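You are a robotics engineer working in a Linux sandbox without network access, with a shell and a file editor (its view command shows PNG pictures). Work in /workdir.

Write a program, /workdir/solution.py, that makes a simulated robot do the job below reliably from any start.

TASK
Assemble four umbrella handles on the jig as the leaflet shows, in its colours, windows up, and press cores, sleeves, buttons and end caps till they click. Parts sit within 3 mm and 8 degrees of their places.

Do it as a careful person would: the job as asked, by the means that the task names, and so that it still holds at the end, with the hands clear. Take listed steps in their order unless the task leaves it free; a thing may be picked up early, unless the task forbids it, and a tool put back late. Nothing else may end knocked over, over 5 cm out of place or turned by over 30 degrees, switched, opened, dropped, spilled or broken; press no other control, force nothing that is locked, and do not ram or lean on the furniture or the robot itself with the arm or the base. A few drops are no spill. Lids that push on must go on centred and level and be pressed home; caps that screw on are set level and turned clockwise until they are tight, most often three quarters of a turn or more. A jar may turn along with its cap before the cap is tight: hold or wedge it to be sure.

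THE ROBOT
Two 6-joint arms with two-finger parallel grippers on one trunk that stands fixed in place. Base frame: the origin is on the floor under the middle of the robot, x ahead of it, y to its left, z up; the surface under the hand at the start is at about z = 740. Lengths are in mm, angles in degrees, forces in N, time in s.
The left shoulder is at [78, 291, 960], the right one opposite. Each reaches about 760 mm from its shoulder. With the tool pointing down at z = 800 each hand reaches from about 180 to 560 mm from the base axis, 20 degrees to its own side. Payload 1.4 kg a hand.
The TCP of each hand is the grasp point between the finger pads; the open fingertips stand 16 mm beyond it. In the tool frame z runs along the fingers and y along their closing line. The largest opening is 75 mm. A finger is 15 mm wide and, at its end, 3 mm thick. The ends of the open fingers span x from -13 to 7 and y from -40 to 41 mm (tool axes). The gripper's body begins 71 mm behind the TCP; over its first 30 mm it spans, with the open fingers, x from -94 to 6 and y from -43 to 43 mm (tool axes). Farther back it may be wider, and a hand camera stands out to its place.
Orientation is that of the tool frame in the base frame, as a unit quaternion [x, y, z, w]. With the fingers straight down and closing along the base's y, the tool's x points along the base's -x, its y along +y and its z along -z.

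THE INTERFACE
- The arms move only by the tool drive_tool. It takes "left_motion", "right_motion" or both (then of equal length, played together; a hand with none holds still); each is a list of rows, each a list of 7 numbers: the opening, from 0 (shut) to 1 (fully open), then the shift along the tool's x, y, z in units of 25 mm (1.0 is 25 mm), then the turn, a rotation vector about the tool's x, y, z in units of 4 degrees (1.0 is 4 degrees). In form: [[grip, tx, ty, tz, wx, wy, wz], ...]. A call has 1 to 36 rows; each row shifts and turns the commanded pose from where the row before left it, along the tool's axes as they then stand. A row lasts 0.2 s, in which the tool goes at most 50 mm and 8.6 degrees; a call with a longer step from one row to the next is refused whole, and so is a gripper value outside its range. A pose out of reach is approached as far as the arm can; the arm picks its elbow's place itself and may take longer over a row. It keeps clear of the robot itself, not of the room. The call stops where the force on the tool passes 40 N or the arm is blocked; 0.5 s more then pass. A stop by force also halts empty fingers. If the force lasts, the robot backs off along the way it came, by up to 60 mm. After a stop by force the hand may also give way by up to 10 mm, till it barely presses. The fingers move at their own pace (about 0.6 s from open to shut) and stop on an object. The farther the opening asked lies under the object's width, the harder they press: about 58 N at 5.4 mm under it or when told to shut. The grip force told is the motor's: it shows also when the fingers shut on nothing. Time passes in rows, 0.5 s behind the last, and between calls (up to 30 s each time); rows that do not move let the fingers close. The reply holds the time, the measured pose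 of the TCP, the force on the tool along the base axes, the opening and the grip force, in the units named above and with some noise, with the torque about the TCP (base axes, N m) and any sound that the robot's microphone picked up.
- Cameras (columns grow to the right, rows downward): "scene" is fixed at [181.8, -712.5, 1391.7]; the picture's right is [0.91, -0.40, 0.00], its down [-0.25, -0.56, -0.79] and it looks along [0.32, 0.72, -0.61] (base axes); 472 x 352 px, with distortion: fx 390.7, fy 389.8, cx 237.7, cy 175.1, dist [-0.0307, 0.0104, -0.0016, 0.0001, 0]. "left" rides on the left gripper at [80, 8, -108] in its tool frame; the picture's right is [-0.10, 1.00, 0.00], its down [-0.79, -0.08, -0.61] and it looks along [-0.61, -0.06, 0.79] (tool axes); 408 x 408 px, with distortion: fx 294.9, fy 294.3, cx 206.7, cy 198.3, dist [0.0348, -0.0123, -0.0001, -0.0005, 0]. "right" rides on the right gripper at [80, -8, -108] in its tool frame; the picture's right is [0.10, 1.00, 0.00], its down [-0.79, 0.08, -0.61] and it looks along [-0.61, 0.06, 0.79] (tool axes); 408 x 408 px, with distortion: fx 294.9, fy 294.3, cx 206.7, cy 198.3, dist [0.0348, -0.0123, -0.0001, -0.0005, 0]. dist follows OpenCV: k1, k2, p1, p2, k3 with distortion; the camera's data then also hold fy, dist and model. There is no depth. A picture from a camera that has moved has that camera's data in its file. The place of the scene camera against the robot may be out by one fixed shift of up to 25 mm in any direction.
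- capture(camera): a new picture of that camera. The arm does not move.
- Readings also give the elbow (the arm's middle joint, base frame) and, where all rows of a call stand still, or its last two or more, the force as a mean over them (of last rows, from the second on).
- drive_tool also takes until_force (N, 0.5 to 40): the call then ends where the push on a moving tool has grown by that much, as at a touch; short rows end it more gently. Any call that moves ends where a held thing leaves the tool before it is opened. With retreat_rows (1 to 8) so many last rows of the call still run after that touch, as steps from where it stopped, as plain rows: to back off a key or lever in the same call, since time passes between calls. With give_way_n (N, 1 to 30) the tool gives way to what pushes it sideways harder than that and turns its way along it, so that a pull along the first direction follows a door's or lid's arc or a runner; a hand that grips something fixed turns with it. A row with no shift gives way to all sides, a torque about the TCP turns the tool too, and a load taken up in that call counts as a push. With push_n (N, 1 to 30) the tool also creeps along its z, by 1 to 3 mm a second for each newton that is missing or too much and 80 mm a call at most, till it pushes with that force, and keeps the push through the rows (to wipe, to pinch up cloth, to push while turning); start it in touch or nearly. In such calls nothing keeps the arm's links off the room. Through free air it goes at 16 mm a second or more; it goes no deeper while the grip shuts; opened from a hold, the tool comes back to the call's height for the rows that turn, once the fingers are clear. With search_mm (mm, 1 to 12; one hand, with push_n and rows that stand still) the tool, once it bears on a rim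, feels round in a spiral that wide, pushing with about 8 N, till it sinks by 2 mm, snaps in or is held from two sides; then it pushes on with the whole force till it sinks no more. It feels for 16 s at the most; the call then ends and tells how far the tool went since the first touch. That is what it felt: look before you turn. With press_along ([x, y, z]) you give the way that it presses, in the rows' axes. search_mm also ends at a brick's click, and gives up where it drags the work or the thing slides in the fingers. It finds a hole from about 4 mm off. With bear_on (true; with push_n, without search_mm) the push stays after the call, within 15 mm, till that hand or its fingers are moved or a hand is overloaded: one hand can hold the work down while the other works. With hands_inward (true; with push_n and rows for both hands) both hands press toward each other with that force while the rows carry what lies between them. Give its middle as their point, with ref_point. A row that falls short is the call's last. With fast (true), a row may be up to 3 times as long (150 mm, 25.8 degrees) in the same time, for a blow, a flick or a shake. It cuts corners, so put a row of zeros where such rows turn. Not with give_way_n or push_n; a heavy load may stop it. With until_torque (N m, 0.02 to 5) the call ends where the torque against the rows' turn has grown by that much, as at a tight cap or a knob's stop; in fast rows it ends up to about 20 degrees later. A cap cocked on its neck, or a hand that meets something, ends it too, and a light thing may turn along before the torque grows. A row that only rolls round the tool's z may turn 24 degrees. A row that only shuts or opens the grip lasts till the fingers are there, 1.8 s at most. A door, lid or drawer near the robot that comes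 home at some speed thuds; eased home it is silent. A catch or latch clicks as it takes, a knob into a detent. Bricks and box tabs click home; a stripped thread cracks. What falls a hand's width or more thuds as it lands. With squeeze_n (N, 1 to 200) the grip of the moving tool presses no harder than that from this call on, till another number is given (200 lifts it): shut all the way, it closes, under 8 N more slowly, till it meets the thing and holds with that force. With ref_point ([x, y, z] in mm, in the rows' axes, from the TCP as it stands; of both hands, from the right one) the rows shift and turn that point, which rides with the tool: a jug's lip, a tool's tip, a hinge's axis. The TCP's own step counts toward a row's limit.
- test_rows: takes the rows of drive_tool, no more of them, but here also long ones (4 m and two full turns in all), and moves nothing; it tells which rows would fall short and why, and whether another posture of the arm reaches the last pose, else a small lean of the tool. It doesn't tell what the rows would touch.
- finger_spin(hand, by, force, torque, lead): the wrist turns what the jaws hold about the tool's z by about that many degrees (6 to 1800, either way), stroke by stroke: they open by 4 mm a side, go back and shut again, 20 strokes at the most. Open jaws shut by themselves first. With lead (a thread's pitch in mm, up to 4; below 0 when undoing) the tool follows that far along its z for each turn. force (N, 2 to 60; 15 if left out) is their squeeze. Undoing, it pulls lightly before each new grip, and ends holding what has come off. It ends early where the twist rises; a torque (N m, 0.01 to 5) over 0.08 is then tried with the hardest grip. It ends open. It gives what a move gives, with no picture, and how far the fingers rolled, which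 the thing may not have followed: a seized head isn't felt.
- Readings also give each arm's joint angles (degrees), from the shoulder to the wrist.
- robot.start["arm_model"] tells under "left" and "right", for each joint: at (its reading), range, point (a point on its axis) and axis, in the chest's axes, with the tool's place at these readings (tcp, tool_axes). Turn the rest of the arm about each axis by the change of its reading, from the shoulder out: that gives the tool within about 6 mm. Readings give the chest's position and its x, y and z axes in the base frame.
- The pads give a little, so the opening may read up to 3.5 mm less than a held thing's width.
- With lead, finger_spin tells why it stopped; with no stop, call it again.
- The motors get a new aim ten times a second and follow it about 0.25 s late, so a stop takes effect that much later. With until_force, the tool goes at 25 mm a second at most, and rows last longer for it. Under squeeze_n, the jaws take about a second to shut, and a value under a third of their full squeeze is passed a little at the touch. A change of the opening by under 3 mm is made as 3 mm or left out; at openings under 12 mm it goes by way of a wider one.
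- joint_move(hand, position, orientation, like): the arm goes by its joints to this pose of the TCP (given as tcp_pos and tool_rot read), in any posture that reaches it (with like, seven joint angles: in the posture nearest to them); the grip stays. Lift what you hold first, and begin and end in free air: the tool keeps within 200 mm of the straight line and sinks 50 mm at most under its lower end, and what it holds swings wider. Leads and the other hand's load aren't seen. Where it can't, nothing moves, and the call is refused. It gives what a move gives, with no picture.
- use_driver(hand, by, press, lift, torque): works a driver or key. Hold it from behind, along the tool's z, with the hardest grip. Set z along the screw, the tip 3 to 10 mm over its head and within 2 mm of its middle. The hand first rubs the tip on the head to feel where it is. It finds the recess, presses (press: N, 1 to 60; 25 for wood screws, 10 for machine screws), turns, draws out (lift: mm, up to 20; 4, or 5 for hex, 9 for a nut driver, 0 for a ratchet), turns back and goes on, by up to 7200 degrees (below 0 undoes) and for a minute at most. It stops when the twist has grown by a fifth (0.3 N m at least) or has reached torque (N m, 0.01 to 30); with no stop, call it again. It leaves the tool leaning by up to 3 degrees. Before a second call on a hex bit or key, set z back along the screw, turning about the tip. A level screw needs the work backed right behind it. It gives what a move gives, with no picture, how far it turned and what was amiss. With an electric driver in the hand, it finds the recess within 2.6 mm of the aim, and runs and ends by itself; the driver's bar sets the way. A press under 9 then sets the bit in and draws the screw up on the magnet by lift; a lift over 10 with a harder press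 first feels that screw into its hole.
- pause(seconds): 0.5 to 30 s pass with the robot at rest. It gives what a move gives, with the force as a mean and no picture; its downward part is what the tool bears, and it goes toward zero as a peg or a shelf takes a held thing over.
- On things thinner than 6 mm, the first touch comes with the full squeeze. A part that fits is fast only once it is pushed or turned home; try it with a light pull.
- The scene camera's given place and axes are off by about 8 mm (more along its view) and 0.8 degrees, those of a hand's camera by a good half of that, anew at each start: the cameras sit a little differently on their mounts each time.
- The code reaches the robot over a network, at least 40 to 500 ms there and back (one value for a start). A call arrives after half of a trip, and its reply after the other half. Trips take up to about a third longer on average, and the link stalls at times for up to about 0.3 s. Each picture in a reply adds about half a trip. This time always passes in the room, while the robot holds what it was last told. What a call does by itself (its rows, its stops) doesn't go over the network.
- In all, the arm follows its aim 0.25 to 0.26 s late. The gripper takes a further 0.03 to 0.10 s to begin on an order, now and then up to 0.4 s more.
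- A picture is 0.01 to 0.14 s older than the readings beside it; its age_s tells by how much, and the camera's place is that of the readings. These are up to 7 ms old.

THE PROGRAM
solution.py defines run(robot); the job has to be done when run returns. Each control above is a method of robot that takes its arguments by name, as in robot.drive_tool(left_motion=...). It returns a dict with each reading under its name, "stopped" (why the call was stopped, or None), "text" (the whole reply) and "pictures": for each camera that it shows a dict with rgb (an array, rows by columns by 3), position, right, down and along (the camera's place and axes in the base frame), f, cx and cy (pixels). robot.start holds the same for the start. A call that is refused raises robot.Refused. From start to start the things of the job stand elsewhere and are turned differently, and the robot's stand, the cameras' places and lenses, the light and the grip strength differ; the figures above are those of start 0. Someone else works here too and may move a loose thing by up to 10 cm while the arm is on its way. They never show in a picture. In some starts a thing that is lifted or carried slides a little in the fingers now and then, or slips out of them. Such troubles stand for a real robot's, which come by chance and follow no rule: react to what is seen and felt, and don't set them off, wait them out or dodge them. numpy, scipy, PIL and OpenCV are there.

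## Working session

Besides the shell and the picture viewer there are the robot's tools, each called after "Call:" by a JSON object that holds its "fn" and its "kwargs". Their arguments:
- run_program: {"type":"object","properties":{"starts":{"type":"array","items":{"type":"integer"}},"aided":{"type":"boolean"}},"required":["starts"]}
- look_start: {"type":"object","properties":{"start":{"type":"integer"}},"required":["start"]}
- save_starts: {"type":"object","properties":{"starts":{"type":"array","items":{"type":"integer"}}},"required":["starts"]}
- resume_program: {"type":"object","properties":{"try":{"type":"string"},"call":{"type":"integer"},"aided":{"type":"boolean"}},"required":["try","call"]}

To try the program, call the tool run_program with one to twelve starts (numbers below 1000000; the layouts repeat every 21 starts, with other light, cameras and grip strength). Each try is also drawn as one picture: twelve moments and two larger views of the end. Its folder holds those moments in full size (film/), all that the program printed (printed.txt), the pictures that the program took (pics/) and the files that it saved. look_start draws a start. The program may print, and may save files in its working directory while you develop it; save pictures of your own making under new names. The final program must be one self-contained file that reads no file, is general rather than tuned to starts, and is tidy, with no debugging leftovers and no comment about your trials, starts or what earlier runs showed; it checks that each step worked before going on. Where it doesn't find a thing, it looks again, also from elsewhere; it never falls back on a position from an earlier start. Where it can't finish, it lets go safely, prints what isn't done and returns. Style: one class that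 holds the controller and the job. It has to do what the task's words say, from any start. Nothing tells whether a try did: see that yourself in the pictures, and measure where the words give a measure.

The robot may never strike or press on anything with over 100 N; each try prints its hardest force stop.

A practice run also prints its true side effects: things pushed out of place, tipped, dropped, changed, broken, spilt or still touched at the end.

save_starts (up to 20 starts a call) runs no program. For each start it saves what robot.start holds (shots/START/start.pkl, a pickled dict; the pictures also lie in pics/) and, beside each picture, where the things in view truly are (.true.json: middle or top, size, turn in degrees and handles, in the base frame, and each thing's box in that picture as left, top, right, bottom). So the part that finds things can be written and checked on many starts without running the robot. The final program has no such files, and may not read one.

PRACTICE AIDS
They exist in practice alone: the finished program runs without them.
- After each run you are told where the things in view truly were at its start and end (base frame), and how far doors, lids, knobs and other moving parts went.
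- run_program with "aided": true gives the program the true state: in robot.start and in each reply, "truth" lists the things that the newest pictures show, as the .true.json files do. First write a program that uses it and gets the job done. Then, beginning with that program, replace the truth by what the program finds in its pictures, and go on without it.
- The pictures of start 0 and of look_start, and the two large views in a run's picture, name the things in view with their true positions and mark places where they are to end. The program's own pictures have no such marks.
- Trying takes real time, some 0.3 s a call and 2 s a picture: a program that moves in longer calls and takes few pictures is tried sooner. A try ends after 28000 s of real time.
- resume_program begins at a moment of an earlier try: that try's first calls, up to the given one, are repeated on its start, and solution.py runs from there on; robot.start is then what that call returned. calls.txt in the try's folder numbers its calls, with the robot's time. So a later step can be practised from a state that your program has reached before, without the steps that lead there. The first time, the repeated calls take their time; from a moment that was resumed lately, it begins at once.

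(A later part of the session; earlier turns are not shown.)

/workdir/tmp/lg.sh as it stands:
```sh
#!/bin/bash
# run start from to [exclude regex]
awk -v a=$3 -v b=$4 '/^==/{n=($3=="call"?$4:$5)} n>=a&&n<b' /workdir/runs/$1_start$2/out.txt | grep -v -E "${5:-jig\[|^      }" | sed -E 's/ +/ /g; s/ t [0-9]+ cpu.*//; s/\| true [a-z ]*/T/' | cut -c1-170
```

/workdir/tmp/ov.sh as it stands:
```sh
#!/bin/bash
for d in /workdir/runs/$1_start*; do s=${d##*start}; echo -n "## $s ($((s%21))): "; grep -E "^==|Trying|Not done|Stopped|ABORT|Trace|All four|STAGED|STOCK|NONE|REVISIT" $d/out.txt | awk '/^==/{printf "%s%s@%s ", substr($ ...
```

```bash
cd /workdir && bash tmp/lg.sh 071 858 0 200 'jig\[|settle|locate|grip\[|slide|nudge|^      (black core|[a-z]* sleeve|white cap)' | cut -c1-140 | head -50; bash tmp/lg.sh 071 845 82 108 'jig\[|^      ' | head -20;  bash tmp/lg.sh 071 845 873 890 'jig\[|^      ' | head -20; grep -h "CORE ROLL\|  ROLL" runs/071_*/out.txt | tr -s ' \n' ' '
```

```text
 find_jig left True (521 68 782) yaw -1 tilt 0
 find_jig right True (526 70 782) yaw 0 tilt 0
STOCK call 81 fixtures [[317.0, 206.0, 745.0], [360.0, -239.0, 745.0], [358.0, 284.0, 745.0], 'tray (467 -246 754) yaw -6 tilt 0', [532.0, 3
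 beige catch (347 62 753) yaw -48 tilt 1 s0.99
 beige catch (375 -1 753) yaw -145 tilt 1 s0.97
 beige catch (509 10 761) yaw -47 tilt 2 s0.96
 beige catch (371 -424 753) yaw -72 tilt 0 s0.95
 red button (294 -282 744) yaw 144 tilt 1 s1.04
 white button (577 -370 744) yaw 150 tilt 2 s0.91
 black button (458 -314 762) yaw -10 tilt 44 s0.87
FIND_ALL False
STOCK call 134 fixtures [[316.0, 272.0, 745.0], [359.0, -239.0, 745.0], 'tray (468 -246 753) yaw -6 tilt 1', [532.0, 397.0, 745.0], [696.0, 
 beige catch (507 11 761) yaw 134 tilt 2 s0.98
 beige catch (370 -425 753) yaw 107 tilt 1 s0.97
 beige catch (347 62 753) yaw 131 tilt 1 s0.95
 beige catch (375 0 753) yaw -146 tilt 1 s0.87
 red button (294 -282 744) yaw 146 tilt 1 s1.04
 white button (576 -369 744) yaw 150 tilt 2 s0.92
 black button (459 -314 761) yaw -11 tilt 44 s0.91
FIND_ALL False
STOCK call 187 fixtures [[284.0, 346.0, 745.0], [359.0, -237.0, 745.0], 'tray (466 -246 753) yaw -5 tilt 0', [532.0, 397.0, 745.0], [704.0, 
 beige catch (347 62 753) yaw -48 tilt 0 s1.00
 beige catch (374 0 753) yaw -144 tilt 1 s0.95
 beige catch (370 -422 753) yaw 107 tilt 3 s0.89
 beige catch (507 9 761) yaw -46 tilt 2 s0.68
 red button (292 -286 744) yaw -35 tilt 3 s1.02
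 white button (575 -370 744) yaw -32 tilt 2 s0.88
 black button (458 -315 761) yaw -6 tilt 46 s0.95
 yellow button (565 -63 743) yaw 169 tilt 2 s0.89
FIND_ALL True
== clear call 187
 inspect[187+5] beige catch (507 9 761) yaw -46 tilt 2 s0.68 -> (508 11 761) yaw -47 tilt 1 s0.89 T(504 10 761) yaw 133.0 tilt 0
 stage? beige catch (508 11 761) yaw -47 tilt 1 s0.89 direct None
 pick[192] left cost 1.4 w 17.2 open 31.2 [ -0. -10.8 20.4 37.5 -37.5 84.2] tool [ 19. -46. 40.]
 STAGED beige catch (416 469 753) yaw -105 tilt 0 s0.89 call 211
 inspect[211+5] yellow button (565 -63 743) yaw 169 tilt 2 s0.89 -> (564 -64 743) yaw 168 tilt 0 s0.56 T(560 -65 744) yaw -11.0 tilt 0
 stage? yellow button (564 -64 743) yaw 168 tilt 0 s0.56 direct None
 pick[216] right cost 15.8 w 12.3 open 20.3 [ -3.3 2.2 15. -20.1 -11.8 -167. ] tool [ 6. -14. -1.]
 STAGED yellow button (441 -451 744) yaw 105 tilt 0 s0.56 call 237
== core 0 call 82
 inspect[82+5] black core (355 -196 767) yaw -0 tilt 1 s0.94 -> (358 -197 767) yaw 0 tilt 1 s0.86 T(359 -197 767) yaw 180.0 tilt 90
 pick[87] right cost 1.7 w 33.2 open 47.2 [ 1.7 0. 2.8 0. -42. 0. ] tool [ 0. -41. 0.]
 locate[89] core True [-2.21 0.76 2.42 -0.94 1.17 -1.06] T(359 -197 767) yaw 180.0 tilt 90
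 locate[91] core True [-0.61 -0.32 0.04 0.32 0.37 0.03] T(359 -197 767) yaw 180.0 tilt 90
 locate[93] core True [-0.87 -0.48 0.02 -0.09 -1.14 0.16] T(359 -197 767) yaw 180.0 tilt 90
 settle 0.49 in 1 
 grip[97] gap 33.1 Q 0.66 [-1.06 -0.08 0.05 0.02 -0.88 0.22] 
 mount[97]
Trying again: the core sits askew in the fingers
 in mount < fit_part < persist call 97
 settle 0.31 in 1 
== button 3 call 873
 inspect[873+4] yellow button (565 -298 744) yaw -38 tilt 3 s0.95 -> (566 -298 744) yaw -38 tilt 2 s0.96 T(566 -299 744) yaw -36.0 tilt 0
 pick[877] right cost 0.0 w 11.2 open 25.2 [ -0.8 0. 17.1 0. -10. 0. ] tool [ -6. -9. -38.]
 locate[879] button True [ 0.29 -0.18 0.27 -0.29 0.54 1.8 ] T(566 -299 744) yaw -36.0 tilt 0
 locate[881] button True [-0.12 -0.3 0.15 1.18 1.23 0.05] T(566 -299 744) yaw -36.0 tilt 0
 locate[883] button True [-0.24 -0.17 -0.48 0.79 -0.54 0.33] T(566 -299 744) yaw -36.0 tilt 0
 floor -0.29
 settle 0.84 in 1 
 [887] REPLY stopped in row 3 (right hand): the force on the tool passed its limit at 40 N (the readings are from after the stop); the commanded pose is now the measured 
Trying again: the arm met something on its way
 in steer < move < pick < fit_part < persist call 887
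 CORE ROLL 0 -0.5 CORE ROLL 1 -0.6 CORE ROLL 2 -0.5 CORE ROLL 3 0.0 CORE ROLL 0 3.9 CORE ROLL 1 -0.8 CORE ROLL 2 0.7 CORE ROLL 3 0.2 CORE ROLL 0 1.5 CORE ROLL 1 -0.6 CORE ROLL 2 1.2 CORE ROLL 3 1.7 CORE ROLL 0 0.0 CORE ROLL 1 2.5 CORE ROLL 2 -0.0 CORE ROLL 3 0.1 
```

Call:
{"fn": "run_program", "kwargs": {"starts": [1050,1051,1052,1057,1058,1059,1061,1062,1064,1065,1066,1067], "aided": true}}

```text
start 1050: the program ran to its end; ended at 1963 s after 1281 calls; force stops 0; side effects: none; picture: runs/072_start1050/film.png
truly, at the start (base frame, mm): beige catch middle [616.0, 19.0, 753.0], turned 52.0 degrees; beige catch middle [355.0, -44.0, 753.0], turned -135.0 degrees; beige catch middle [635.0, -330.0, 753.0], turned -26.0 degrees; beige catch middle [497.0, 8.0, 761.0], turned 150.0 degrees; sprung core middle [351.0, -144.0, 767.0], turned 177.0 degrees; sprung core middle [348.0, -206.0, 767.0], turned 177.0 degrees; sprung core middle [345.0, -268.0, 767.0], turned 177.0 degrees; sprung core middle [341.0, -330.0, 767.0], turned 177.0 degrees; black grip sleeve middle [336.0, 396.0, 770.0], turned 167.0 degrees; blue grip sleeve middle [363.0, 517.0, 770.0], turned 167.0 degrees; pink grip sleeve middle [349.0, 456.0, 770.0], turned 167.0 degrees; teal grip sleeve middle [322.0, 335.0, 770.0], turned 167.0 degrees; red button middle [415.0, -322.0, 744.0], turned -58.0 degrees; white button middle [357.0, -4.0, 744.0], turned 171.0 degrees; black button middle [412.0, -166.0, 744.0], turned 124.0 degrees; yellow button middle [431.0, 58.0, 744.0], turned -56.0 degrees
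truly, at the end (base frame, mm): black grip sleeve middle [468.0, 190.0, 782.0], turned -96.0 degrees; blue grip sleeve middle [468.0, 110.0, 782.0], turned -97.0 degrees; pink grip sleeve middle [468.0, 30.0, 782.0], turned -95.0 degrees; teal grip sleeve middle [468.0, -50.0, 782.0], turned -101.0 degrees; red button middle [495.0, 189.0, 803.0], turned 0.0 degrees; white button middle [495.0, 110.0, 803.0], turned -180.0 degrees; black button middle [494.0, 29.0, 803.0], turned -179.0 degrees; yellow button middle [495.0, -50.0, 803.0], turned 0.0 degrees; end cap middle [425.0, 190.0, 782.0], turned -112.0 degrees; end cap middle [425.0, 30.0, 782.0], turned 95.0 degrees; end cap middle [425.0, -50.0, 782.0], turned 96.0 degrees; end cap middle [425.0, 110.0, 782.0], turned -90.0 degrees; core holder middle [347.0, -237.0, 750.0], turned -93.0 degrees; sleeve holder middle [345.0, 425.0, 747.0], turned -103.0 degrees; ring holder middle [477.0, -258.0, 751.0], turned -90.0 degrees; cap holder middle [587.0, 294.0, 749.0], turned -85.0 degrees

start 1051: the program ran to its end; ended at 1769 s after 1159 calls; force stops 1, the hardest at 88 N; side effects: none; picture: runs/072_start1051/film.png
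truly, at the start (base frame, mm): beige catch middle [588.0, -144.0, 753.0], turned 40.0 degrees; beige catch middle [533.0, -87.0, 753.0], turned 83.0 degrees; beige catch middle [398.0, -38.0, 753.0], turned -128.0 degrees; beige catch middle [402.0, 122.0, 753.0], turned -38.0 degrees; sprung core middle [360.0, -104.0, 767.0], turned -179.0 degrees; sprung core middle [361.0, -166.0, 767.0], turned -179.0 degrees; sprung core middle [362.0, -228.0, 767.0], turned -179.0 degrees; sprung core middle [363.0, -290.0, 767.0], turned -179.0 degrees; black grip sleeve middle [365.0, 267.0, 770.0], turned -178.0 degrees; blue grip sleeve middle [361.0, 391.0, 770.0], turned -178.0 degrees; pink grip sleeve middle [363.0, 329.0, 770.0], turned -178.0 degrees; teal grip sleeve middle [367.0, 205.0, 770.0], turned -178.0 degrees; red button middle [581.0, 18.0, 744.0], turned 13.0 degrees; white button middle [296.0, -248.0, 744.0], turned 32.0 degrees; yellow button middle [571.0, -297.0, 744.0], turned 143.0 degrees; end cap middle [520.0, 375.0, 770.0], turned -152.0 degrees
truly, at the end (base frame, mm): black grip sleeve middle [468.0, 240.0, 782.0], turned 94.0 degrees; blue grip sleeve middle [468.0, 160.0, 782.0], turned -114.0 degrees; pink grip sleeve middle [468.0, 80.0, 782.0], turned -93.0 degrees; teal grip sleeve middle [468.0, 0.0, 782.0], turned 92.0 degrees; red button middle [493.0, 241.0, 803.0], turned -1.0 degrees; white button middle [494.0, 160.0, 803.0], turned 0.0 degrees; black button middle [494.0, 80.0, 803.0], turned 179.0 degrees; yellow button middle [493.0, -1.0, 803.0], turned 180.0 degrees; end cap middle [425.0, 240.0, 782.0], turned 95.0 degrees; end cap middle [425.0, 160.0, 782.0], turned -90.0 degrees; end cap middle [425.0, 80.0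, 782.0], turned -92.0 degrees; end cap middle [425.0, 0.0, 782.0], turned -94.0 degrees; sleeve holder middle [366.0, 298.0, 747.0], turned -88.0 degrees; core holder middle [362.0, -197.0, 750.0], turned -89.0 degrees; ring holder middle [470.0, -190.0, 751.0], turned -90.0 degrees; cap holder middle [523.0, 406.0, 749.0], turned -95.0 degrees

start 1052: the program ran to its end; ended at 1845 s after 1168 calls; force stops 0; side effects: none; picture: runs/072_start1052/film.png
truly, at the start (base frame, mm): beige catch middle [322.0, 145.0, 753.0], turned 174.0 degrees; beige catch middle [459.0, 314.0, 753.0], turned -30.0 degrees; beige catch middle [357.0, -399.0, 753.0], turned -108.0 degrees; beige catch middle [276.0, -138.0, 753.0], turned 50.0 degrees; sprung core middle [359.0, -97.0, 767.0], turned 180.0 degrees; sprung core middle [359.0, -159.0, 767.0], turned -180.0 degrees; sprung core middle [359.0, -221.0, 767.0], turned 180.0 degrees; sprung core middle [359.0, -283.0, 767.0], turned 180.0 degrees; black grip sleeve middle [356.0, 423.0, 770.0], turned -173.0 degrees; blue grip sleeve middle [340.0, 546.0, 770.0], turned -173.0 degrees; pink grip sleeve middle [348.0, 484.0, 770.0], turned -173.0 degrees; teal grip sleeve middle [364.0, 362.0, 770.0], turned -173.0 degrees; white button middle [425.0, -346.0, 744.0], turned 71.0 degrees; black button middle [310.0, -46.0, 744.0], turned -22.0 degrees; end cap middle [576.0, 391.0, 770.0], turned -132.0 degrees; end cap middle [545.0, 511.0, 770.0], turned -132.0 degrees
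truly, at the end (base frame, mm): black grip sleeve middle [468.0, 240.0, 782.0], turned 92.0 degrees; blue grip sleeve middle [468.0, 160.0, 782.0], turned 133.0 degrees; pink grip sleeve middle [468.0, 80.0, 782.0], turned -97.0 degrees; teal grip sleeve middle [468.0, 0.0, 782.0], turned -94.0 degrees; red button middle [495.0, 241.0, 803.0], turned 180.0 degrees; black button middle [495.0, 79.0, 803.0], turned -1.0 degrees; yellow button middle [494.0, 0.0, 803.0], turned 0.0 degrees; end cap middle [425.0, 240.0, 782.0], turned -96.0 degrees; end cap middle [425.0, 80.0, 782.0], turned -98.0 degrees; end cap middle [425.0, 160.0, 782.0], turned -90.0 degrees; end cap middle [425.0, 0.0, 782.0], turned -92.0 degrees; core holder middle [360.0, -190.0, 750.0], turned -90.0 degrees; sleeve holder middle [354.0, 454.0, 747.0], turned -83.0 degrees; ring holder middle [505.0, -188.0, 751.0], turned -96.0 degrees; cap holder middle [567.0, 421.0, 749.0], turned -76.0 degrees

start 1057: the program ran to its end; ended at 1616 s after 1166 calls; force stops 0; side effects: none; picture: runs/072_start1057/film.png
truly, at the start (base frame, mm): beige catch middle [387.0, -348.0, 753.0], turned 155.0 degrees; beige catch middle [302.0, 120.0, 753.0], turned 41.0 degrees; beige catch middle [293.0, 19.0, 753.0], turned -105.0 degrees; beige catch middle [357.0, 32.0, 753.0], turned 63.0 degrees; sprung core middle [270.0, -94.0, 767.0], turned -173.0 degrees; sprung core middle [277.0, -155.0, 767.0], turned -173.0 degrees; sprung core middle [284.0, -217.0, 767.0], turned -173.0 degrees; sprung core middle [291.0, -278.0, 767.0], turned -173.0 degrees; black grip sleeve middle [302.0, 446.0, 770.0], turned -168.0 degrees; blue grip sleeve middle [275.0, 567.0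, 770.0], turned -168.0 degrees; pink grip sleeve middle [288.0, 506.0, 770.0], turned -168.0 degrees; teal grip sleeve middle [315.0, 385.0, 770.0], turned -168.0 degrees; white button middle [321.0, -100.0, 744.0], turned -33.0 degrees; black button middle [313.0, 201.0, 744.0], turned 4.0 degrees; yellow button middle [406.0, -320.0, 744.0], turned 167.0 degrees; end cap middle [505.0, 390.0, 770.0], turned -118.0 degrees
truly, at the end (base frame, mm): black grip sleeve middle [418.0, 240.0, 782.0], turned 134.0 degrees; blue grip sleeve middle [418.0, 160.0, 782.0], turned -93.0 degrees; pink grip sleeve middle [418.0, 80.0, 782.0], turned -99.0 degrees; teal grip sleeve middle [418.0, 0.0, 782.0], turned -104.0 degrees; white button middle [445.0, 159.0, 803.0], turned 0.0 degrees; black button middle [444.0, 80.0, 803.0], turned 0.0 degrees; yellow button middle [445.0, 0.0, 803.0], turned 180.0 degrees; end cap middle [375.0, 240.0, 782.0], turned -90.0 degrees; end cap middle [375.0, 0.0, 782.0], turned -93.0 degrees; end cap middle [375.0, 160.0, 782.0], turned -91.0 degrees; end cap middle [375.0, 80.0, 782.0], turned 95.0 degrees; core holder middle [281.0, -186.0, 750.0], turned -83.0 degrees; ring holder middle [469.0, -168.0, 751.0], turned -120.0 degrees; sleeve holder middle [297.0, 476.0, 747.0], turned -78.0 degrees; cap holder middle [490.0, 417.0, 749.0], turned -61.0 degrees

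start 1058: the program ran to its end; ended at 1912 s after 1324 calls; force stops 0; side effects: none; picture: runs/072_start1058/film.png
truly, at the start (base frame, mm): beige catch middle [479.0, -80.0, 761.0], turned -69.0 degrees; beige catch middle [528.0, -258.0, 746.0], turned 30.0 degrees; beige catch middle [583.0, -8.0, 753.0], turned -94.0 degrees; beige catch middle [563.0, -411.0, 753.0], turned 110.0 degrees; sprung core middle [366.0, -205.0, 767.0], turned 162.0 degrees; sprung core middle [347.0, -264.0, 767.0], turned 162.0 degrees; sprung core middle [327.0, -323.0, 767.0], turned 162.0 degrees; sprung core middle [307.0, -381.0, 767.0], turned 162.0 degrees; black grip sleeve middle [347.0, 264.0, 770.0], turned 176.0 degrees; blue grip sleeve middle [355.0, 388.0, 770.0], turned 176.0 degrees; pink grip sleeve middle [351.0, 326.0, 770.0], turned 176.0 degrees; teal grip sleeve middle [343.0, 202.0, 770.0], turned 176.0 degrees; red button middle [528.0, -183.0, 744.0], turned 174.0 degrees; white button middle [428.0, -149.0, 744.0], turned 84.0 degrees; black button middle [577.0, -270.0, 744.0], turned 131.0 degrees; yellow button middle [421.0, -452.0, 744.0], turned -40.0 degrees
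truly, at the end (base frame, mm): black grip sleeve middle [468.0, 140.0, 782.0], turned -98.0 degrees; blue grip sleeve middle [468.0, 60.0, 782.0], turned -93.0 degrees; pink grip sleeve middle [468.0, -20.0, 782.0], turned -100.0 degrees; teal grip sleeve middle [468.0, -100.0, 782.0], turned 125.0 degrees; red button middle [494.0, 141.0, 803.0], turned 180.0 degrees; white button middle [495.0, 60.0, 803.0], turned 0.0 degrees; black button middle [495.0, -19.0, 803.0], turned 180.0 degrees; yellow button middle [495.0, -100.0, 803.0], turned 0.0 degrees; end cap middle [425.0, -100.0, 782.0], turned 92.0 degrees; end cap middle [425.0, 60.0, 782.0], turned -93.0 degrees; end cap middle [425.0, 140.0, 782.0], turned -95.0 degrees; end cap middle [425.0, -20.0, 782.0], turned 95.0 degrees; sleeve holder middle [351.0, 295.0, 747.0], turned -94.0 degrees; core holder middle [338.0, -293.0, 750.0], turned -108.0 degrees; ring holder middle [470.0, -290.0, 751.0], turned -90.0 degrees; cap holder middle [566.0, 275.0, 749.0], turned -87.0 degrees

start 1059: the program ran to its end; ended at 2124 s after 1331 calls; force stops 0; side effects: none; picture: runs/072_start1059/film.png
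truly, at the start (base frame, mm): beige catch middle [601.0, -188.0, 753.0], turned -85.0 degrees; beige catch middle [339.0, 101.0, 753.0], turned -40.0 degrees; beige catch middle [271.0, 140.0, 753.0], turned -96.0 degrees; beige catch middle [480.0, -258.0, 751.0], turned 93.0 degrees; sprung core middle [260.0, -118.0, 767.0], turned -176.0 degrees; sprung core middle [264.0, -180.0, 767.0], turned -176.0 degrees; sprung core middle [269.0, -242.0, 767.0], turned -176.0 degrees; sprung core middle [273.0, -304.0, 767.0], turned -176.0 degrees; black grip sleeve middle [309.0, 277.0, 770.0], turned -176.0 degrees; blue grip sleeve middle [301.0, 401.0, 770.0], turned -176.0 degrees; pink grip sleeve middle [305.0, 339.0, 770.0], turned -176.0 degrees; teal grip sleeve middle [313.0, 215.0, 770.0], turned -176.0 degrees; red button middle [468.0, -412.0, 744.0], turned -46.0 degrees; white button middle [354.0, -323.0, 748.0], turned 31.0 degrees; black button middle [278.0, -412.0, 744.0], turned 3.0 degrees; yellow button middle [401.0, -402.0, 744.0], turned 170.0 degrees
truly, at the end (base frame, mm): black grip sleeve middle [418.0, 190.0, 782.0], turned 108.0 degrees; blue grip sleeve middle [418.0, 110.0, 782.0], turned -145.0 degrees; pink grip sleeve middle [418.0, 30.0, 782.0], turned -93.0 degrees; teal grip sleeve middle [418.0, -50.0, 782.0], turned 100.0 degrees; red button middle [444.0, 191.0, 803.0], turned 0.0 degrees; white button middle [444.0, 111.0, 803.0], turned 0.0 degrees; black button middle [444.0, 29.0, 803.0], turned 0.0 degrees; yellow button middle [444.0, -50.0, 803.0], turned -180.0 degrees; end cap middle [375.0, 30.0, 782.0], turned -94.0 degrees; end cap middle [375.0, -50.0, 782.0], turned -105.0 degrees; end cap middle [375.0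, 190.0, 782.0], turned -90.0 degrees; end cap middle [375.0, 110.0, 782.0], turned -108.0 degrees; core holder middle [267.0, -210.0, 750.0], turned -86.0 degrees; ring holder middle [411.0, -229.0, 751.0], turned -88.0 degrees; sleeve holder middle [309.0, 308.0, 747.0], turned -86.0 degrees; cap holder middle [466.0, 397.0, 749.0], turned -102.0 degrees

start 1061: the program ran to its end; ended at 2482 s after 1462 calls; force stops 2, the hardest at 62 N; side effects: none; picture: runs/072_start1061/film.png
truly, at the start (base frame, mm): beige catch middle [379.0, -39.0, 753.0], turned -162.0 degrees; beige catch middle [445.0, -53.0, 753.0], turned -90.0 degrees; beige catch middle [323.0, -248.0, 753.0], turned 164.0 degrees; beige catch middle [331.0, -26.0, 753.0], turned -180.0 degrees; sprung core middle [393.0, -134.0, 767.0], turned -175.0 degrees; sprung core middle [398.0, -196.0, 767.0], turned -175.0 degrees; sprung core middle [404.0, -258.0, 767.0], turned -175.0 degrees; sprung core middle [410.0, -319.0, 767.0], turned -175.0 degrees; black grip sleeve middle [365.0, 258.0, 770.0], turned 179.0 degrees; blue grip sleeve middle [366.0, 382.0, 770.0], turned 179.0 degrees; pink grip sleeve middle [365.0, 320.0, 770.0], turned 179.0 degrees; teal grip sleeve middle [364.0, 196.0, 770.0], turned 179.0 degrees; red button middle [573.0, -370.0, 744.0], turned 106.0 degrees; white button middle [633.0, -338.0, 744.0], turned -78.0 degrees; black button middle [330.0, 98.0, 744.0], turned -39.0 degrees; yellow button middle [485.0, -83.0, 744.0], turned 27.0 degrees
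truly, at the end (base frame, mm): black grip sleeve middle [518.0, 190.0, 782.0], turned -98.0 degrees; blue grip sleeve middle [518.0, 110.0, 782.0], turned 98.0 degrees; pink grip sleeve middle [518.0, 30.0, 782.0], turned -94.0 degrees; teal grip sleeve middle [518.0, -50.0, 782.0], turned -100.0 degrees; red button middle [544.0, 190.0, 803.0], turned 179.0 degrees; white button middle [545.0, 109.0, 803.0], turned 0.0 degrees; black button middle [545.0, 29.0, 803.0], turned 0.0 degrees; yellow button middle [544.0, -51.0, 803.0], turned 0.0 degrees; end cap middle [475.0, 110.0, 782.0], turned 94.0 degrees; end cap middle [475.0, 190.0, 782.0], turned -90.0 degrees; end cap middle [475.0, -50.0, 782.0], turned -95.0 degrees; end cap middle [475.0, 30.0, 782.0], turned -92.0 degrees; core holder middle [402.0, -227.0, 750.0], turned -85.0 degrees; sleeve holder middle [367.0, 289.0, 747.0], turned -91.0 degrees; ring holder middle [520.0, -240.0, 751.0], turned -90.0 degrees; cap holder middle [505.0, 405.0, 749.0], turned -95.0 degrees

start 1062: the program ran to its end; ended at 1800 s after 1149 calls; force stops 0; side effects: none; picture: runs/072_start1062/film.png
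truly, at the start (base frame, mm): beige catch middle [575.0, -197.0, 753.0], turned 142.0 degrees; beige catch middle [366.0, -456.0, 753.0], turned 2.0 degrees; beige catch middle [589.0, -323.0, 753.0], turned -167.0 degrees; beige catch middle [574.0, -435.0, 753.0], turned 30.0 degrees; sprung core middle [337.0, -95.0, 767.0], turned -173.0 degrees; sprung core middle [344.0, -157.0, 767.0], turned -173.0 degrees; sprung core middle [352.0, -218.0, 767.0], turned -173.0 degrees; sprung core middle [359.0, -280.0, 767.0], turned -173.0 degrees; black grip sleeve middle [343.0, 300.0, 770.0], turned 175.0 degrees; blue grip sleeve middle [353.0, 423.0, 770.0], turned 175.0 degrees; pink grip sleeve middle [348.0, 361.0, 770.0], turned 175.0 degrees; teal grip sleeve middle [337.0, 238.0, 770.0], turned 175.0 degrees; red button middle [299.0, -426.0, 744.0], turned 81.0 degrees; white button middle [251.0, -173.0, 744.0], turned 39.0 degrees; black button middle [487.0, -34.0, 752.0], turned 4.0 degrees; yellow button middle [261.0, -232.0, 744.0], turned -96.0 degrees
truly, at the end (base frame, mm): black grip sleeve middle [468.0, 140.0, 782.0], turned -148.0 degrees; blue grip sleeve middle [468.0, 60.0, 782.0], turned 97.0 degrees; pink grip sleeve middle [468.0, -20.0, 782.0], turned -165.0 degrees; teal grip sleeve middle [468.0, -100.0, 782.0], turned 98.0 degrees; red button middle [495.0, 139.0, 803.0], turned 0.0 degrees; white button middle [495.0, 60.0, 803.0], turned -180.0 degrees; black button middle [493.0, -21.0, 803.0], turned 180.0 degrees; yellow button middle [495.0, -99.0, 803.0], turned -180.0 degrees; end cap middle [425.0, 140.0, 782.0], turned -105.0 degrees; end cap middle [425.0, 60.0, 782.0], turned 94.0 degrees; end cap middle [425.0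, -100.0, 782.0], turned -155.0 degrees; end cap middle [425.0, -20.0, 782.0], turned -96.0 degrees; core holder middle [349.0, -187.0, 750.0], turned -83.0 degrees; ring holder middle [470.0, -290.0, 751.0], turned -90.0 degrees; sleeve holder middle [347.0, 330.0, 747.0], turned -95.0 degrees; cap holder middle [482.0, 370.0, 749.0], turned -102.0 degrees

start 1064: the program ran to its end; ended at 2014 s after 1226 calls; force stops 0; side effects: none; picture: runs/072_start1064/film.png
truly, at the start (base frame, mm): beige catch middle [501.0, -457.0, 753.0], turned -132.0 degrees; beige catch middle [274.0, -188.0, 753.0], turned 144.0 degrees; beige catch middle [587.0, -23.0, 753.0], turned 151.0 degrees; beige catch middle [395.0, -16.0, 753.0], turned 77.0 degrees; sprung core middle [367.0, -150.0, 767.0], turned 176.0 degrees; sprung core middle [362.0, -212.0, 767.0], turned 176.0 degrees; sprung core middle [357.0, -274.0, 767.0], turned 176.0 degrees; sprung core middle [352.0, -336.0, 767.0], turned 176.0 degrees; black grip sleeve middle [362.0, 336.0, 770.0], turned 176.0 degrees; blue grip sleeve middle [371.0, 459.0, 770.0], turned 176.0 degrees; pink grip sleeve middle [367.0, 397.0, 770.0], turned 176.0 degrees; teal grip sleeve middle [358.0, 274.0, 770.0], turned 176.0 degrees; red button middle [526.0, -234.0, 746.0], turned 94.0 degrees; white button middle [279.0, -372.0, 744.0], turned -108.0 degrees; black button middle [559.0, -261.0, 744.0], turned -175.0 degrees; yellow button middle [380.0, -94.0, 744.0], turned 138.0 degrees
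truly, at the end (base frame, mm): black grip sleeve middle [468.0, 190.0, 782.0], turned -113.0 degrees; blue grip sleeve middle [468.0, 110.0, 782.0], turned -124.0 degrees; pink grip sleeve middle [468.0, 30.0, 782.0], turned -102.0 degrees; teal grip sleeve middle [468.0, -50.0, 782.0], turned -95.0 degrees; red button middle [494.0, 191.0, 803.0], turned 1.0 degrees; white button middle [495.0, 111.0, 803.0], turned 0.0 degrees; black button middle [494.0, 30.0, 803.0], turned -180.0 degrees; yellow button middle [493.0, -50.0, 803.0], turned 179.0 degrees; end cap middle [425.0, -50.0, 782.0], turned -92.0 degrees; end cap middle [425.0, 190.0, 782.0], turned 95.0 degrees; end cap middle [425.0, 30.0, 782.0], turned -94.0 degrees; end cap middle [425.0, 110.0, 782.0], turned -108.0 degrees; core holder middle [360.0, -243.0, 750.0], turned -94.0 degrees; ring holder middle [470.0, -252.0, 751.0], turned -91.0 degrees; sleeve holder middle [367.0, 366.0, 747.0], turned -94.0 degrees; cap holder middle [519.0, 411.0, 749.0], turned -77.0 degrees

start 1065: the program ran to its end; ended at 2037 s after 1172 calls; force stops 0; side effects: none; picture: runs/072_start1065/film.png
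truly, at the start (base frame, mm): beige catch middle [567.0, -405.0, 753.0], turned -138.0 degrees; beige catch middle [598.0, -330.0, 753.0], turned 87.0 degrees; beige catch middle [347.0, -22.0, 753.0], turned 2.0 degrees; beige catch middle [275.0, -276.0, 753.0], turned -132.0 degrees; sprung core middle [354.0, -113.0, 767.0], turned -178.0 degrees; sprung core middle [357.0, -175.0, 767.0], turned -178.0 degrees; sprung core middle [359.0, -237.0, 767.0], turned -178.0 degrees; sprung core middle [361.0, -299.0, 767.0], turned -178.0 degrees; black grip sleeve middle [332.0, 379.0, 770.0], turned 166.0 degrees; blue grip sleeve middle [362.0, 500.0, 770.0], turned 166.0 degrees; pink grip sleeve middle [347.0, 440.0, 770.0], turned 166.0 degrees; teal grip sleeve middle [317.0, 319.0, 770.0], turned 166.0 degrees; white button middle [511.0, 114.0, 752.0], turned 4.0 degrees; black button middle [511.0, 216.0, 752.0], turned 90.0 degrees; yellow button middle [577.0, -121.0, 744.0], turned 34.0 degrees; end cap middle [517.0, 448.0, 770.0], turned -161.0 degrees
truly, at the end (base frame, mm): black grip sleeve middle [468.0, 240.0, 782.0], turned -93.0 degrees; blue grip sleeve middle [468.0, 160.0, 782.0], turned 100.0 degrees; pink grip sleeve middle [468.0, 80.0, 782.0], turned -97.0 degrees; teal grip sleeve middle [468.0, 0.0, 782.0], turned -106.0 degrees; red button middle [495.0, 239.0, 803.0], turned -180.0 degrees; white button middle [495.0, 159.0, 803.0], turned 0.0 degrees; black button middle [495.0, 80.0, 803.0], turned 1.0 degrees; yellow button middle [495.0, 0.0, 803.0], turned 1.0 degrees; end cap middle [425.0, 160.0, 782.0], turned -90.0 degrees; end cap middle [425.0, 0.0, 782.0], turned 93.0 degrees; end cap middle [425.0, 240.0, 782.0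], turned -91.0 degrees; end cap middle [425.0, 80.0, 782.0], turned -95.0 degrees; core holder middle [359.0, -206.0, 750.0], turned -88.0 degrees; sleeve holder middle [341.0, 409.0, 747.0], turned -104.0 degrees; ring holder middle [470.0, -190.0, 751.0], turned -90.0 degrees; cap holder middle [524.0, 478.0, 749.0], turned -104.0 degrees

start 1066: the program ran to its end; ended at 1677 s after 1189 calls; force stops 0; side effects: none; picture: runs/072_start1066/film.png
truly, at the start (base frame, mm): beige catch middle [256.0, -306.0, 753.0], turned -179.0 degrees; beige catch middle [351.0, 38.0, 753.0], turned -139.0 degrees; beige catch middle [653.0, -191.0, 753.0], turned -67.0 degrees; beige catch middle [486.0, 7.0, 761.0], turned 62.0 degrees; sprung core middle [366.0, -187.0, 767.0], turned 168.0 degrees; sprung core middle [353.0, -248.0, 767.0], turned 168.0 degrees; sprung core middle [340.0, -308.0, 767.0], turned 168.0 degrees; sprung core middle [327.0, -369.0, 767.0], turned 168.0 degrees; black grip sleeve middle [339.0, 281.0, 770.0], turned -165.0 degrees; blue grip sleeve middle [306.0, 401.0, 770.0], turned -165.0 degrees; pink grip sleeve middle [323.0, 341.0, 770.0], turned -165.0 degrees; teal grip sleeve middle [355.0, 221.0, 770.0], turned -165.0 degrees; white button middle [422.0, 2.0, 744.0], turned 103.0 degrees; black button middle [506.0, -428.0, 744.0], turned 103.0 degrees; yellow button middle [542.0, -162.0, 744.0], turned 27.0 degrees; end cap middle [566.0, 292.0, 770.0], turned -137.0 degrees
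truly, at the end (base frame, mm): black grip sleeve middle [468.0, 140.0, 782.0], turned 92.0 degrees; blue grip sleeve middle [468.0, 60.0, 782.0], turned 160.0 degrees; pink grip sleeve middle [468.0, -20.0, 782.0], turned 92.0 degrees; teal grip sleeve middle [468.0, -100.0, 782.0], turned 99.0 degrees; red button middle [494.0, 141.0, 803.0], turned 1.0 degrees; white button middle [495.0, 59.0, 803.0], turned 180.0 degrees; black button middle [494.0, -18.0, 803.0], turned 180.0 degrees; yellow button middle [495.0, -101.0, 803.0], turned 1.0 degrees; end cap middle [425.0, -20.0, 782.0], turned 92.0 degrees; end cap middle [425.0, 60.0, 782.0], turned 95.0 degrees; end cap middle [425.0, 140.0, 782.0], turned 92.0 degrees; end cap middle [425.0, -100.0, 782.0], turned -106.0 degrees; core holder middle [347.0, -281.0, 750.0], turned -102.0 degrees; ring holder middle [470.0, -290.0, 751.0], turned -90.0 degrees; sleeve holder middle [333.0, 312.0, 747.0], turned -75.0 degrees; cap holder middle [559.0, 322.0, 749.0], turned -80.0 degrees

start 1067: the program ran to its end; ended at 1729 s after 1170 calls; force stops 0; side effects: none; picture: runs/072_start1067/film.png
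truly, at the start (base frame, mm): beige catch middle [348.0, -53.0, 753.0], turned 62.0 degrees; beige catch middle [360.0, 141.0, 753.0], turned -50.0 degrees; beige catch middle [273.0, -9.0, 753.0], turned 102.0 degrees; beige catch middle [693.0, -387.0, 753.0], turned 79.0 degrees; sprung core middle [339.0, -206.0, 767.0], turned -179.0 degrees; sprung core middle [339.0, -268.0, 767.0], turned -179.0 degrees; sprung core middle [340.0, -330.0, 767.0], turned -179.0 degrees; sprung core middle [341.0, -392.0, 767.0], turned -179.0 degrees; black grip sleeve middle [336.0, 322.0, 770.0], turned 164.0 degrees; blue grip sleeve middle [369.0, 441.0, 770.0], turned 164.0 degrees; pink grip sleeve middle [352.0, 381.0, 770.0], turned 164.0 degrees; teal grip sleeve middle [319.0, 262.0, 770.0], turned 164.0 degrees; red button middle [484.0, -346.0, 758.0], turned 1.0 degrees; white button middle [461.0, -464.0, 744.0], turned -15.0 degrees; black button middle [421.0, 112.0, 744.0], turned 55.0 degrees; yellow button middle [572.0, -104.0, 744.0], turned -96.0 degrees
truly, at the end (base frame, mm): black grip sleeve middle [468.0, 140.0, 782.0], turned -93.0 degrees; blue grip sleeve middle [468.0, 60.0, 782.0], turned -94.0 degrees; pink grip sleeve middle [468.0, -20.0, 782.0], turned -95.0 degrees; teal grip sleeve middle [468.0, -100.0, 782.0], turned -95.0 degrees; red button middle [495.0, 140.0, 803.0], turned 0.0 degrees; white button middle [495.0, 60.0, 803.0], turned -3.0 degrees; black button middle [494.0, -21.0, 803.0], turned 180.0 degrees; yellow button middle [495.0, -101.0, 803.0], turned 180.0 degrees; end cap middle [425.0, 140.0, 782.0], turned -95.0 degrees; end cap middle [425.0, -20.0, 782.0], turned -95.0 degrees; end cap middle [425.0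, 60.0, 782.0], turned 102.0 degrees; end cap middle [425.0, -100.0, 782.0], turned -103.0 degrees; core holder middle [341.0, -299.0, 750.0], turned -89.0 degrees; sleeve holder middle [346.0, 351.0, 747.0], turned -106.0 degrees; ring holder middle [469.0, -289.0, 751.0], turned -82.0 degrees; cap holder middle [505.0, 365.0, 749.0], turned -82.0 degrees
```

```bash
cd /workdir && bash tmp/ov.sh 072
```

```text
## 1050 (0): SURVEY cle@82 S S S cor0@154 cor1@199 cor2@239 cor3@287 cat0@332 cat1@369 cat2@418 cat3@460 sle0@499 sle1@544 sle2@591 sle3@643 but0@711 S but0@736 S but0@839 S but0@862 but1@927 but2@994 but3@1057 cap0@1112 cap1@1150 cap2@1192 cap3@1237 [All four handles are assem] end@1281 
## 1051 (1): SURVEY cle@75 S S cor0@122 cor1@163 cor2@209 cor3@247 cat0@292 cat1@325 cat2@370 cat3@415 sle2@455 sle3@500 [sleeve sits askew in the f] sle3@525 sle1@590 sle0@633 but0@672 but1@736 S but1@760 but2@868 but3@934 cap0@1000 cap1@1046 cap2@1088 cap3@1121 [All four handles are assem] end@1159 
## 1052 (2): SURVEY cor0@82 cor1@130 cor2@169 cor3@209 cat0@250 cat1@294 cat2@326 cat3@357 sle0@392 [arm met something on its w] sle1@467 sle2@513 sle3@552 but0@596 S but0@624 but1@694 S but1@715 but2@773 but3@836 cap0@901 [cap does not go home] cap0@997 cap1@1043 cap2@1086 cap3@1129 [All four handles are assem] end@1168 
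## 1057 (7): SURVEY cle@81 S cor0@105 cor1@148 cor2@187 cor3@228 cat0@268 [catch is not where it was ] cat0@281 cat1@321 S cat1@346 cat2@381 cat3@423 sle0@471 sle1@513 sle2@562 sle3@604 but0@644 S but0@665 but1@728 [fingers missed the button] but1@749 S but1@775 but2@839 but3@899 cap0@964 cap1@1040 cap2@1087 cap3@1123 [All four handles are assem] end@1166 
## 1058 (8): SURVEY cle@82 S S cor0@127 [core does not go in] cor0@255 cor1@299 cor2@336 cor3@372 cat0@409 cat1@451 cat2@497 cat3@548 S cat3@569 S cat3@592 sle1@630 sle2@674 sle3@714 sle0@761 but0@801 S but0@827 but1@884 S but1@975 but2@1037 but3@1104 cap0@1161 cap1@1205 cap2@1245 cap3@1282 [All four handles are assem] end@1324 
## 1059 (9): SURVEY cor0@75 cor1@117 cor2@158 cor3@197 cat0@237 cat1@269 cat2@306 S cat2@331 cat3@369 S cat3@390 S cat3@411 sle1@448 sle2@494 sle3@552 sle0@599 but0@643 [arm met something on its w] but0@667 but1@729 S but1@750 S but1@852 S but1@875 S but1@896 S but1@918 S but1@944 S but1@966 but2@1027 S but2@1049 but3@1109 cap0@1165 cap1@1203 cap2@1242 cap3@1284 [All four handles are assem] end@1331 
## 1061 (11): SURVEY cle@82 S cor0@104 cor1@153 S cor1@175 cor2@215 cor3@262 cat0@305 cat1@342 cat2@394 cat3@447 sle1@486 sle2@531 sle3@578 sle0@621 but0@663 S but0@689 but1@750 S but1@772 but2@837 but3@894 S but3@917 S but3@941 S but3@1046 S but3@1073 S but3@1097 S but3@1119 S but3@1141 S but3@1163 S but3@1189 S but3@1213 S but3@1236 cap0@1297 cap1@1343 cap2@1388 cap3@1421 [All four handles are assem] end@1462 
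## 1062 (12): SURVEY cle@78 [button is not where it was] cle@88 S cor0@114 cor1@159 cor2@205 cor3@242 cat0@281 S cat0@306 cat1@340 cat2@377 cat3@415 sle0@450 sle1@494 sle2@539 sle3@602 but0@651 S but0@674 but1@733 [arm met something on its w] but1@746 S but1@773 but2@846 but3@913 cap0@971 cap1@1012 cap2@1053 cap3@1097 [All four handles are assem] end@1149 
## 1064 (14): SURVEY cle@85 S cor0@111 cor1@155 cor2@195 cor3@238 cat0@280 cat1@318 cat2@364 cat3@406 sle0@454 sle1@496 sle2@540 sle3@583 but0@628 S but0@656 S but0@759 S but0@787 but1@844 S but1@865 but2@928 but3@992 cap0@1056 cap1@1101 cap2@1141 cap3@1183 [All four handles are assem] end@1226 
## 1065 (15): SURVEY cle@75 S S cor0@121 cor1@160 cor2@206 cor3@250 cat0@293 cat1@333 S cat1@354 cat2@384 cat3@433 S cat3@459 sle0@506 sle1@562 sle2@614 sle3@670 but0@718 S but0@740 but1@808 but2@869 but3@937 cap0@1000 cap1@1050 cap2@1086 cap3@1129 [All four handles are assem] end@1172 
## 1066 (16): SURVEY cle@78 S S S cor0@152 cor1@195 cor2@239 cor3@276 cat0@314 cat1@364 cat2@415 S cat2@439 cat3@493 S cat3@515 sle0@547 sle1@613 sle2@659 sle3@704 but0@750 but1@824 but2@885 but3@946 cap0@1008 cap1@1044 cap2@1095 cap3@1138 [All four handles are assem] end@1189 
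## 1067 (17): SURVEY cle@82 S S cor0@133 cor1@192 cor2@237 cor3@283 cat0@323 cat1@367 cat2@412 cat3@453 S cat3@474 sle0@508 sle1@553 sle2@609 sle3@657 but0@700 S but0@723 but1@785 but2@856 but3@923 cap0@987 cap1@1036 cap2@1082 cap3@1122 [All four handles are assem] end@1170 
```

```bash
cd /workdir; grep -n "force on the tool" runs/072_start10{51,61}/out.txt | cut -c1-250; cat tmp/lg.sh; ls runs/072_start1051 | head -20
```

```text
runs/072_start1051/out.txt:617:   [855] REPLY heard: snap | stopped in row 8 (left hand): the force on the tool passed its limit at 88 N (the readings are from after the stop); the commanded pose is now the measured one
runs/072_start1061/out.txt:700:   [997] REPLY stopped in row 1 (right hand): the force on the tool passed its limit at 62 N (the readings are from after the stop); the commanded pose is now the measured one
runs/072_start1061/out.txt:706:   [1019] REPLY stopped in row 8 (right hand): the force on the tool passed its limit at 40 N (the readings are from after the stop); the commanded pose is now the measured one
#!/bin/bash
# run start from to [exclude regex]
awk -v a=$3 -v b=$4 '/^==/{n=($3=="call"?$4:$5)} n>=a&&n<b' /workdir/runs/$1_start$2/out.txt | grep -v -E "${5:-jig\[|^      }" | sed -E 's/ +/ /g; s/ t [0-9]+ cpu.*//; s/\| true [a-z ]*/T/' | cut -c1-170
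calls.txt
film
film.png
looks.pkl
out.txt
pics
printed.txt
solution.py
start.pkl
state_0075.pkl
state_0122.pkl
state_0163.pkl
state_0209.pkl
state_0247.pkl
state_0292.pkl
state_0325.pkl
state_0370.pkl
state_0415.pkl
state_0455.pkl
state_0500.pkl
```

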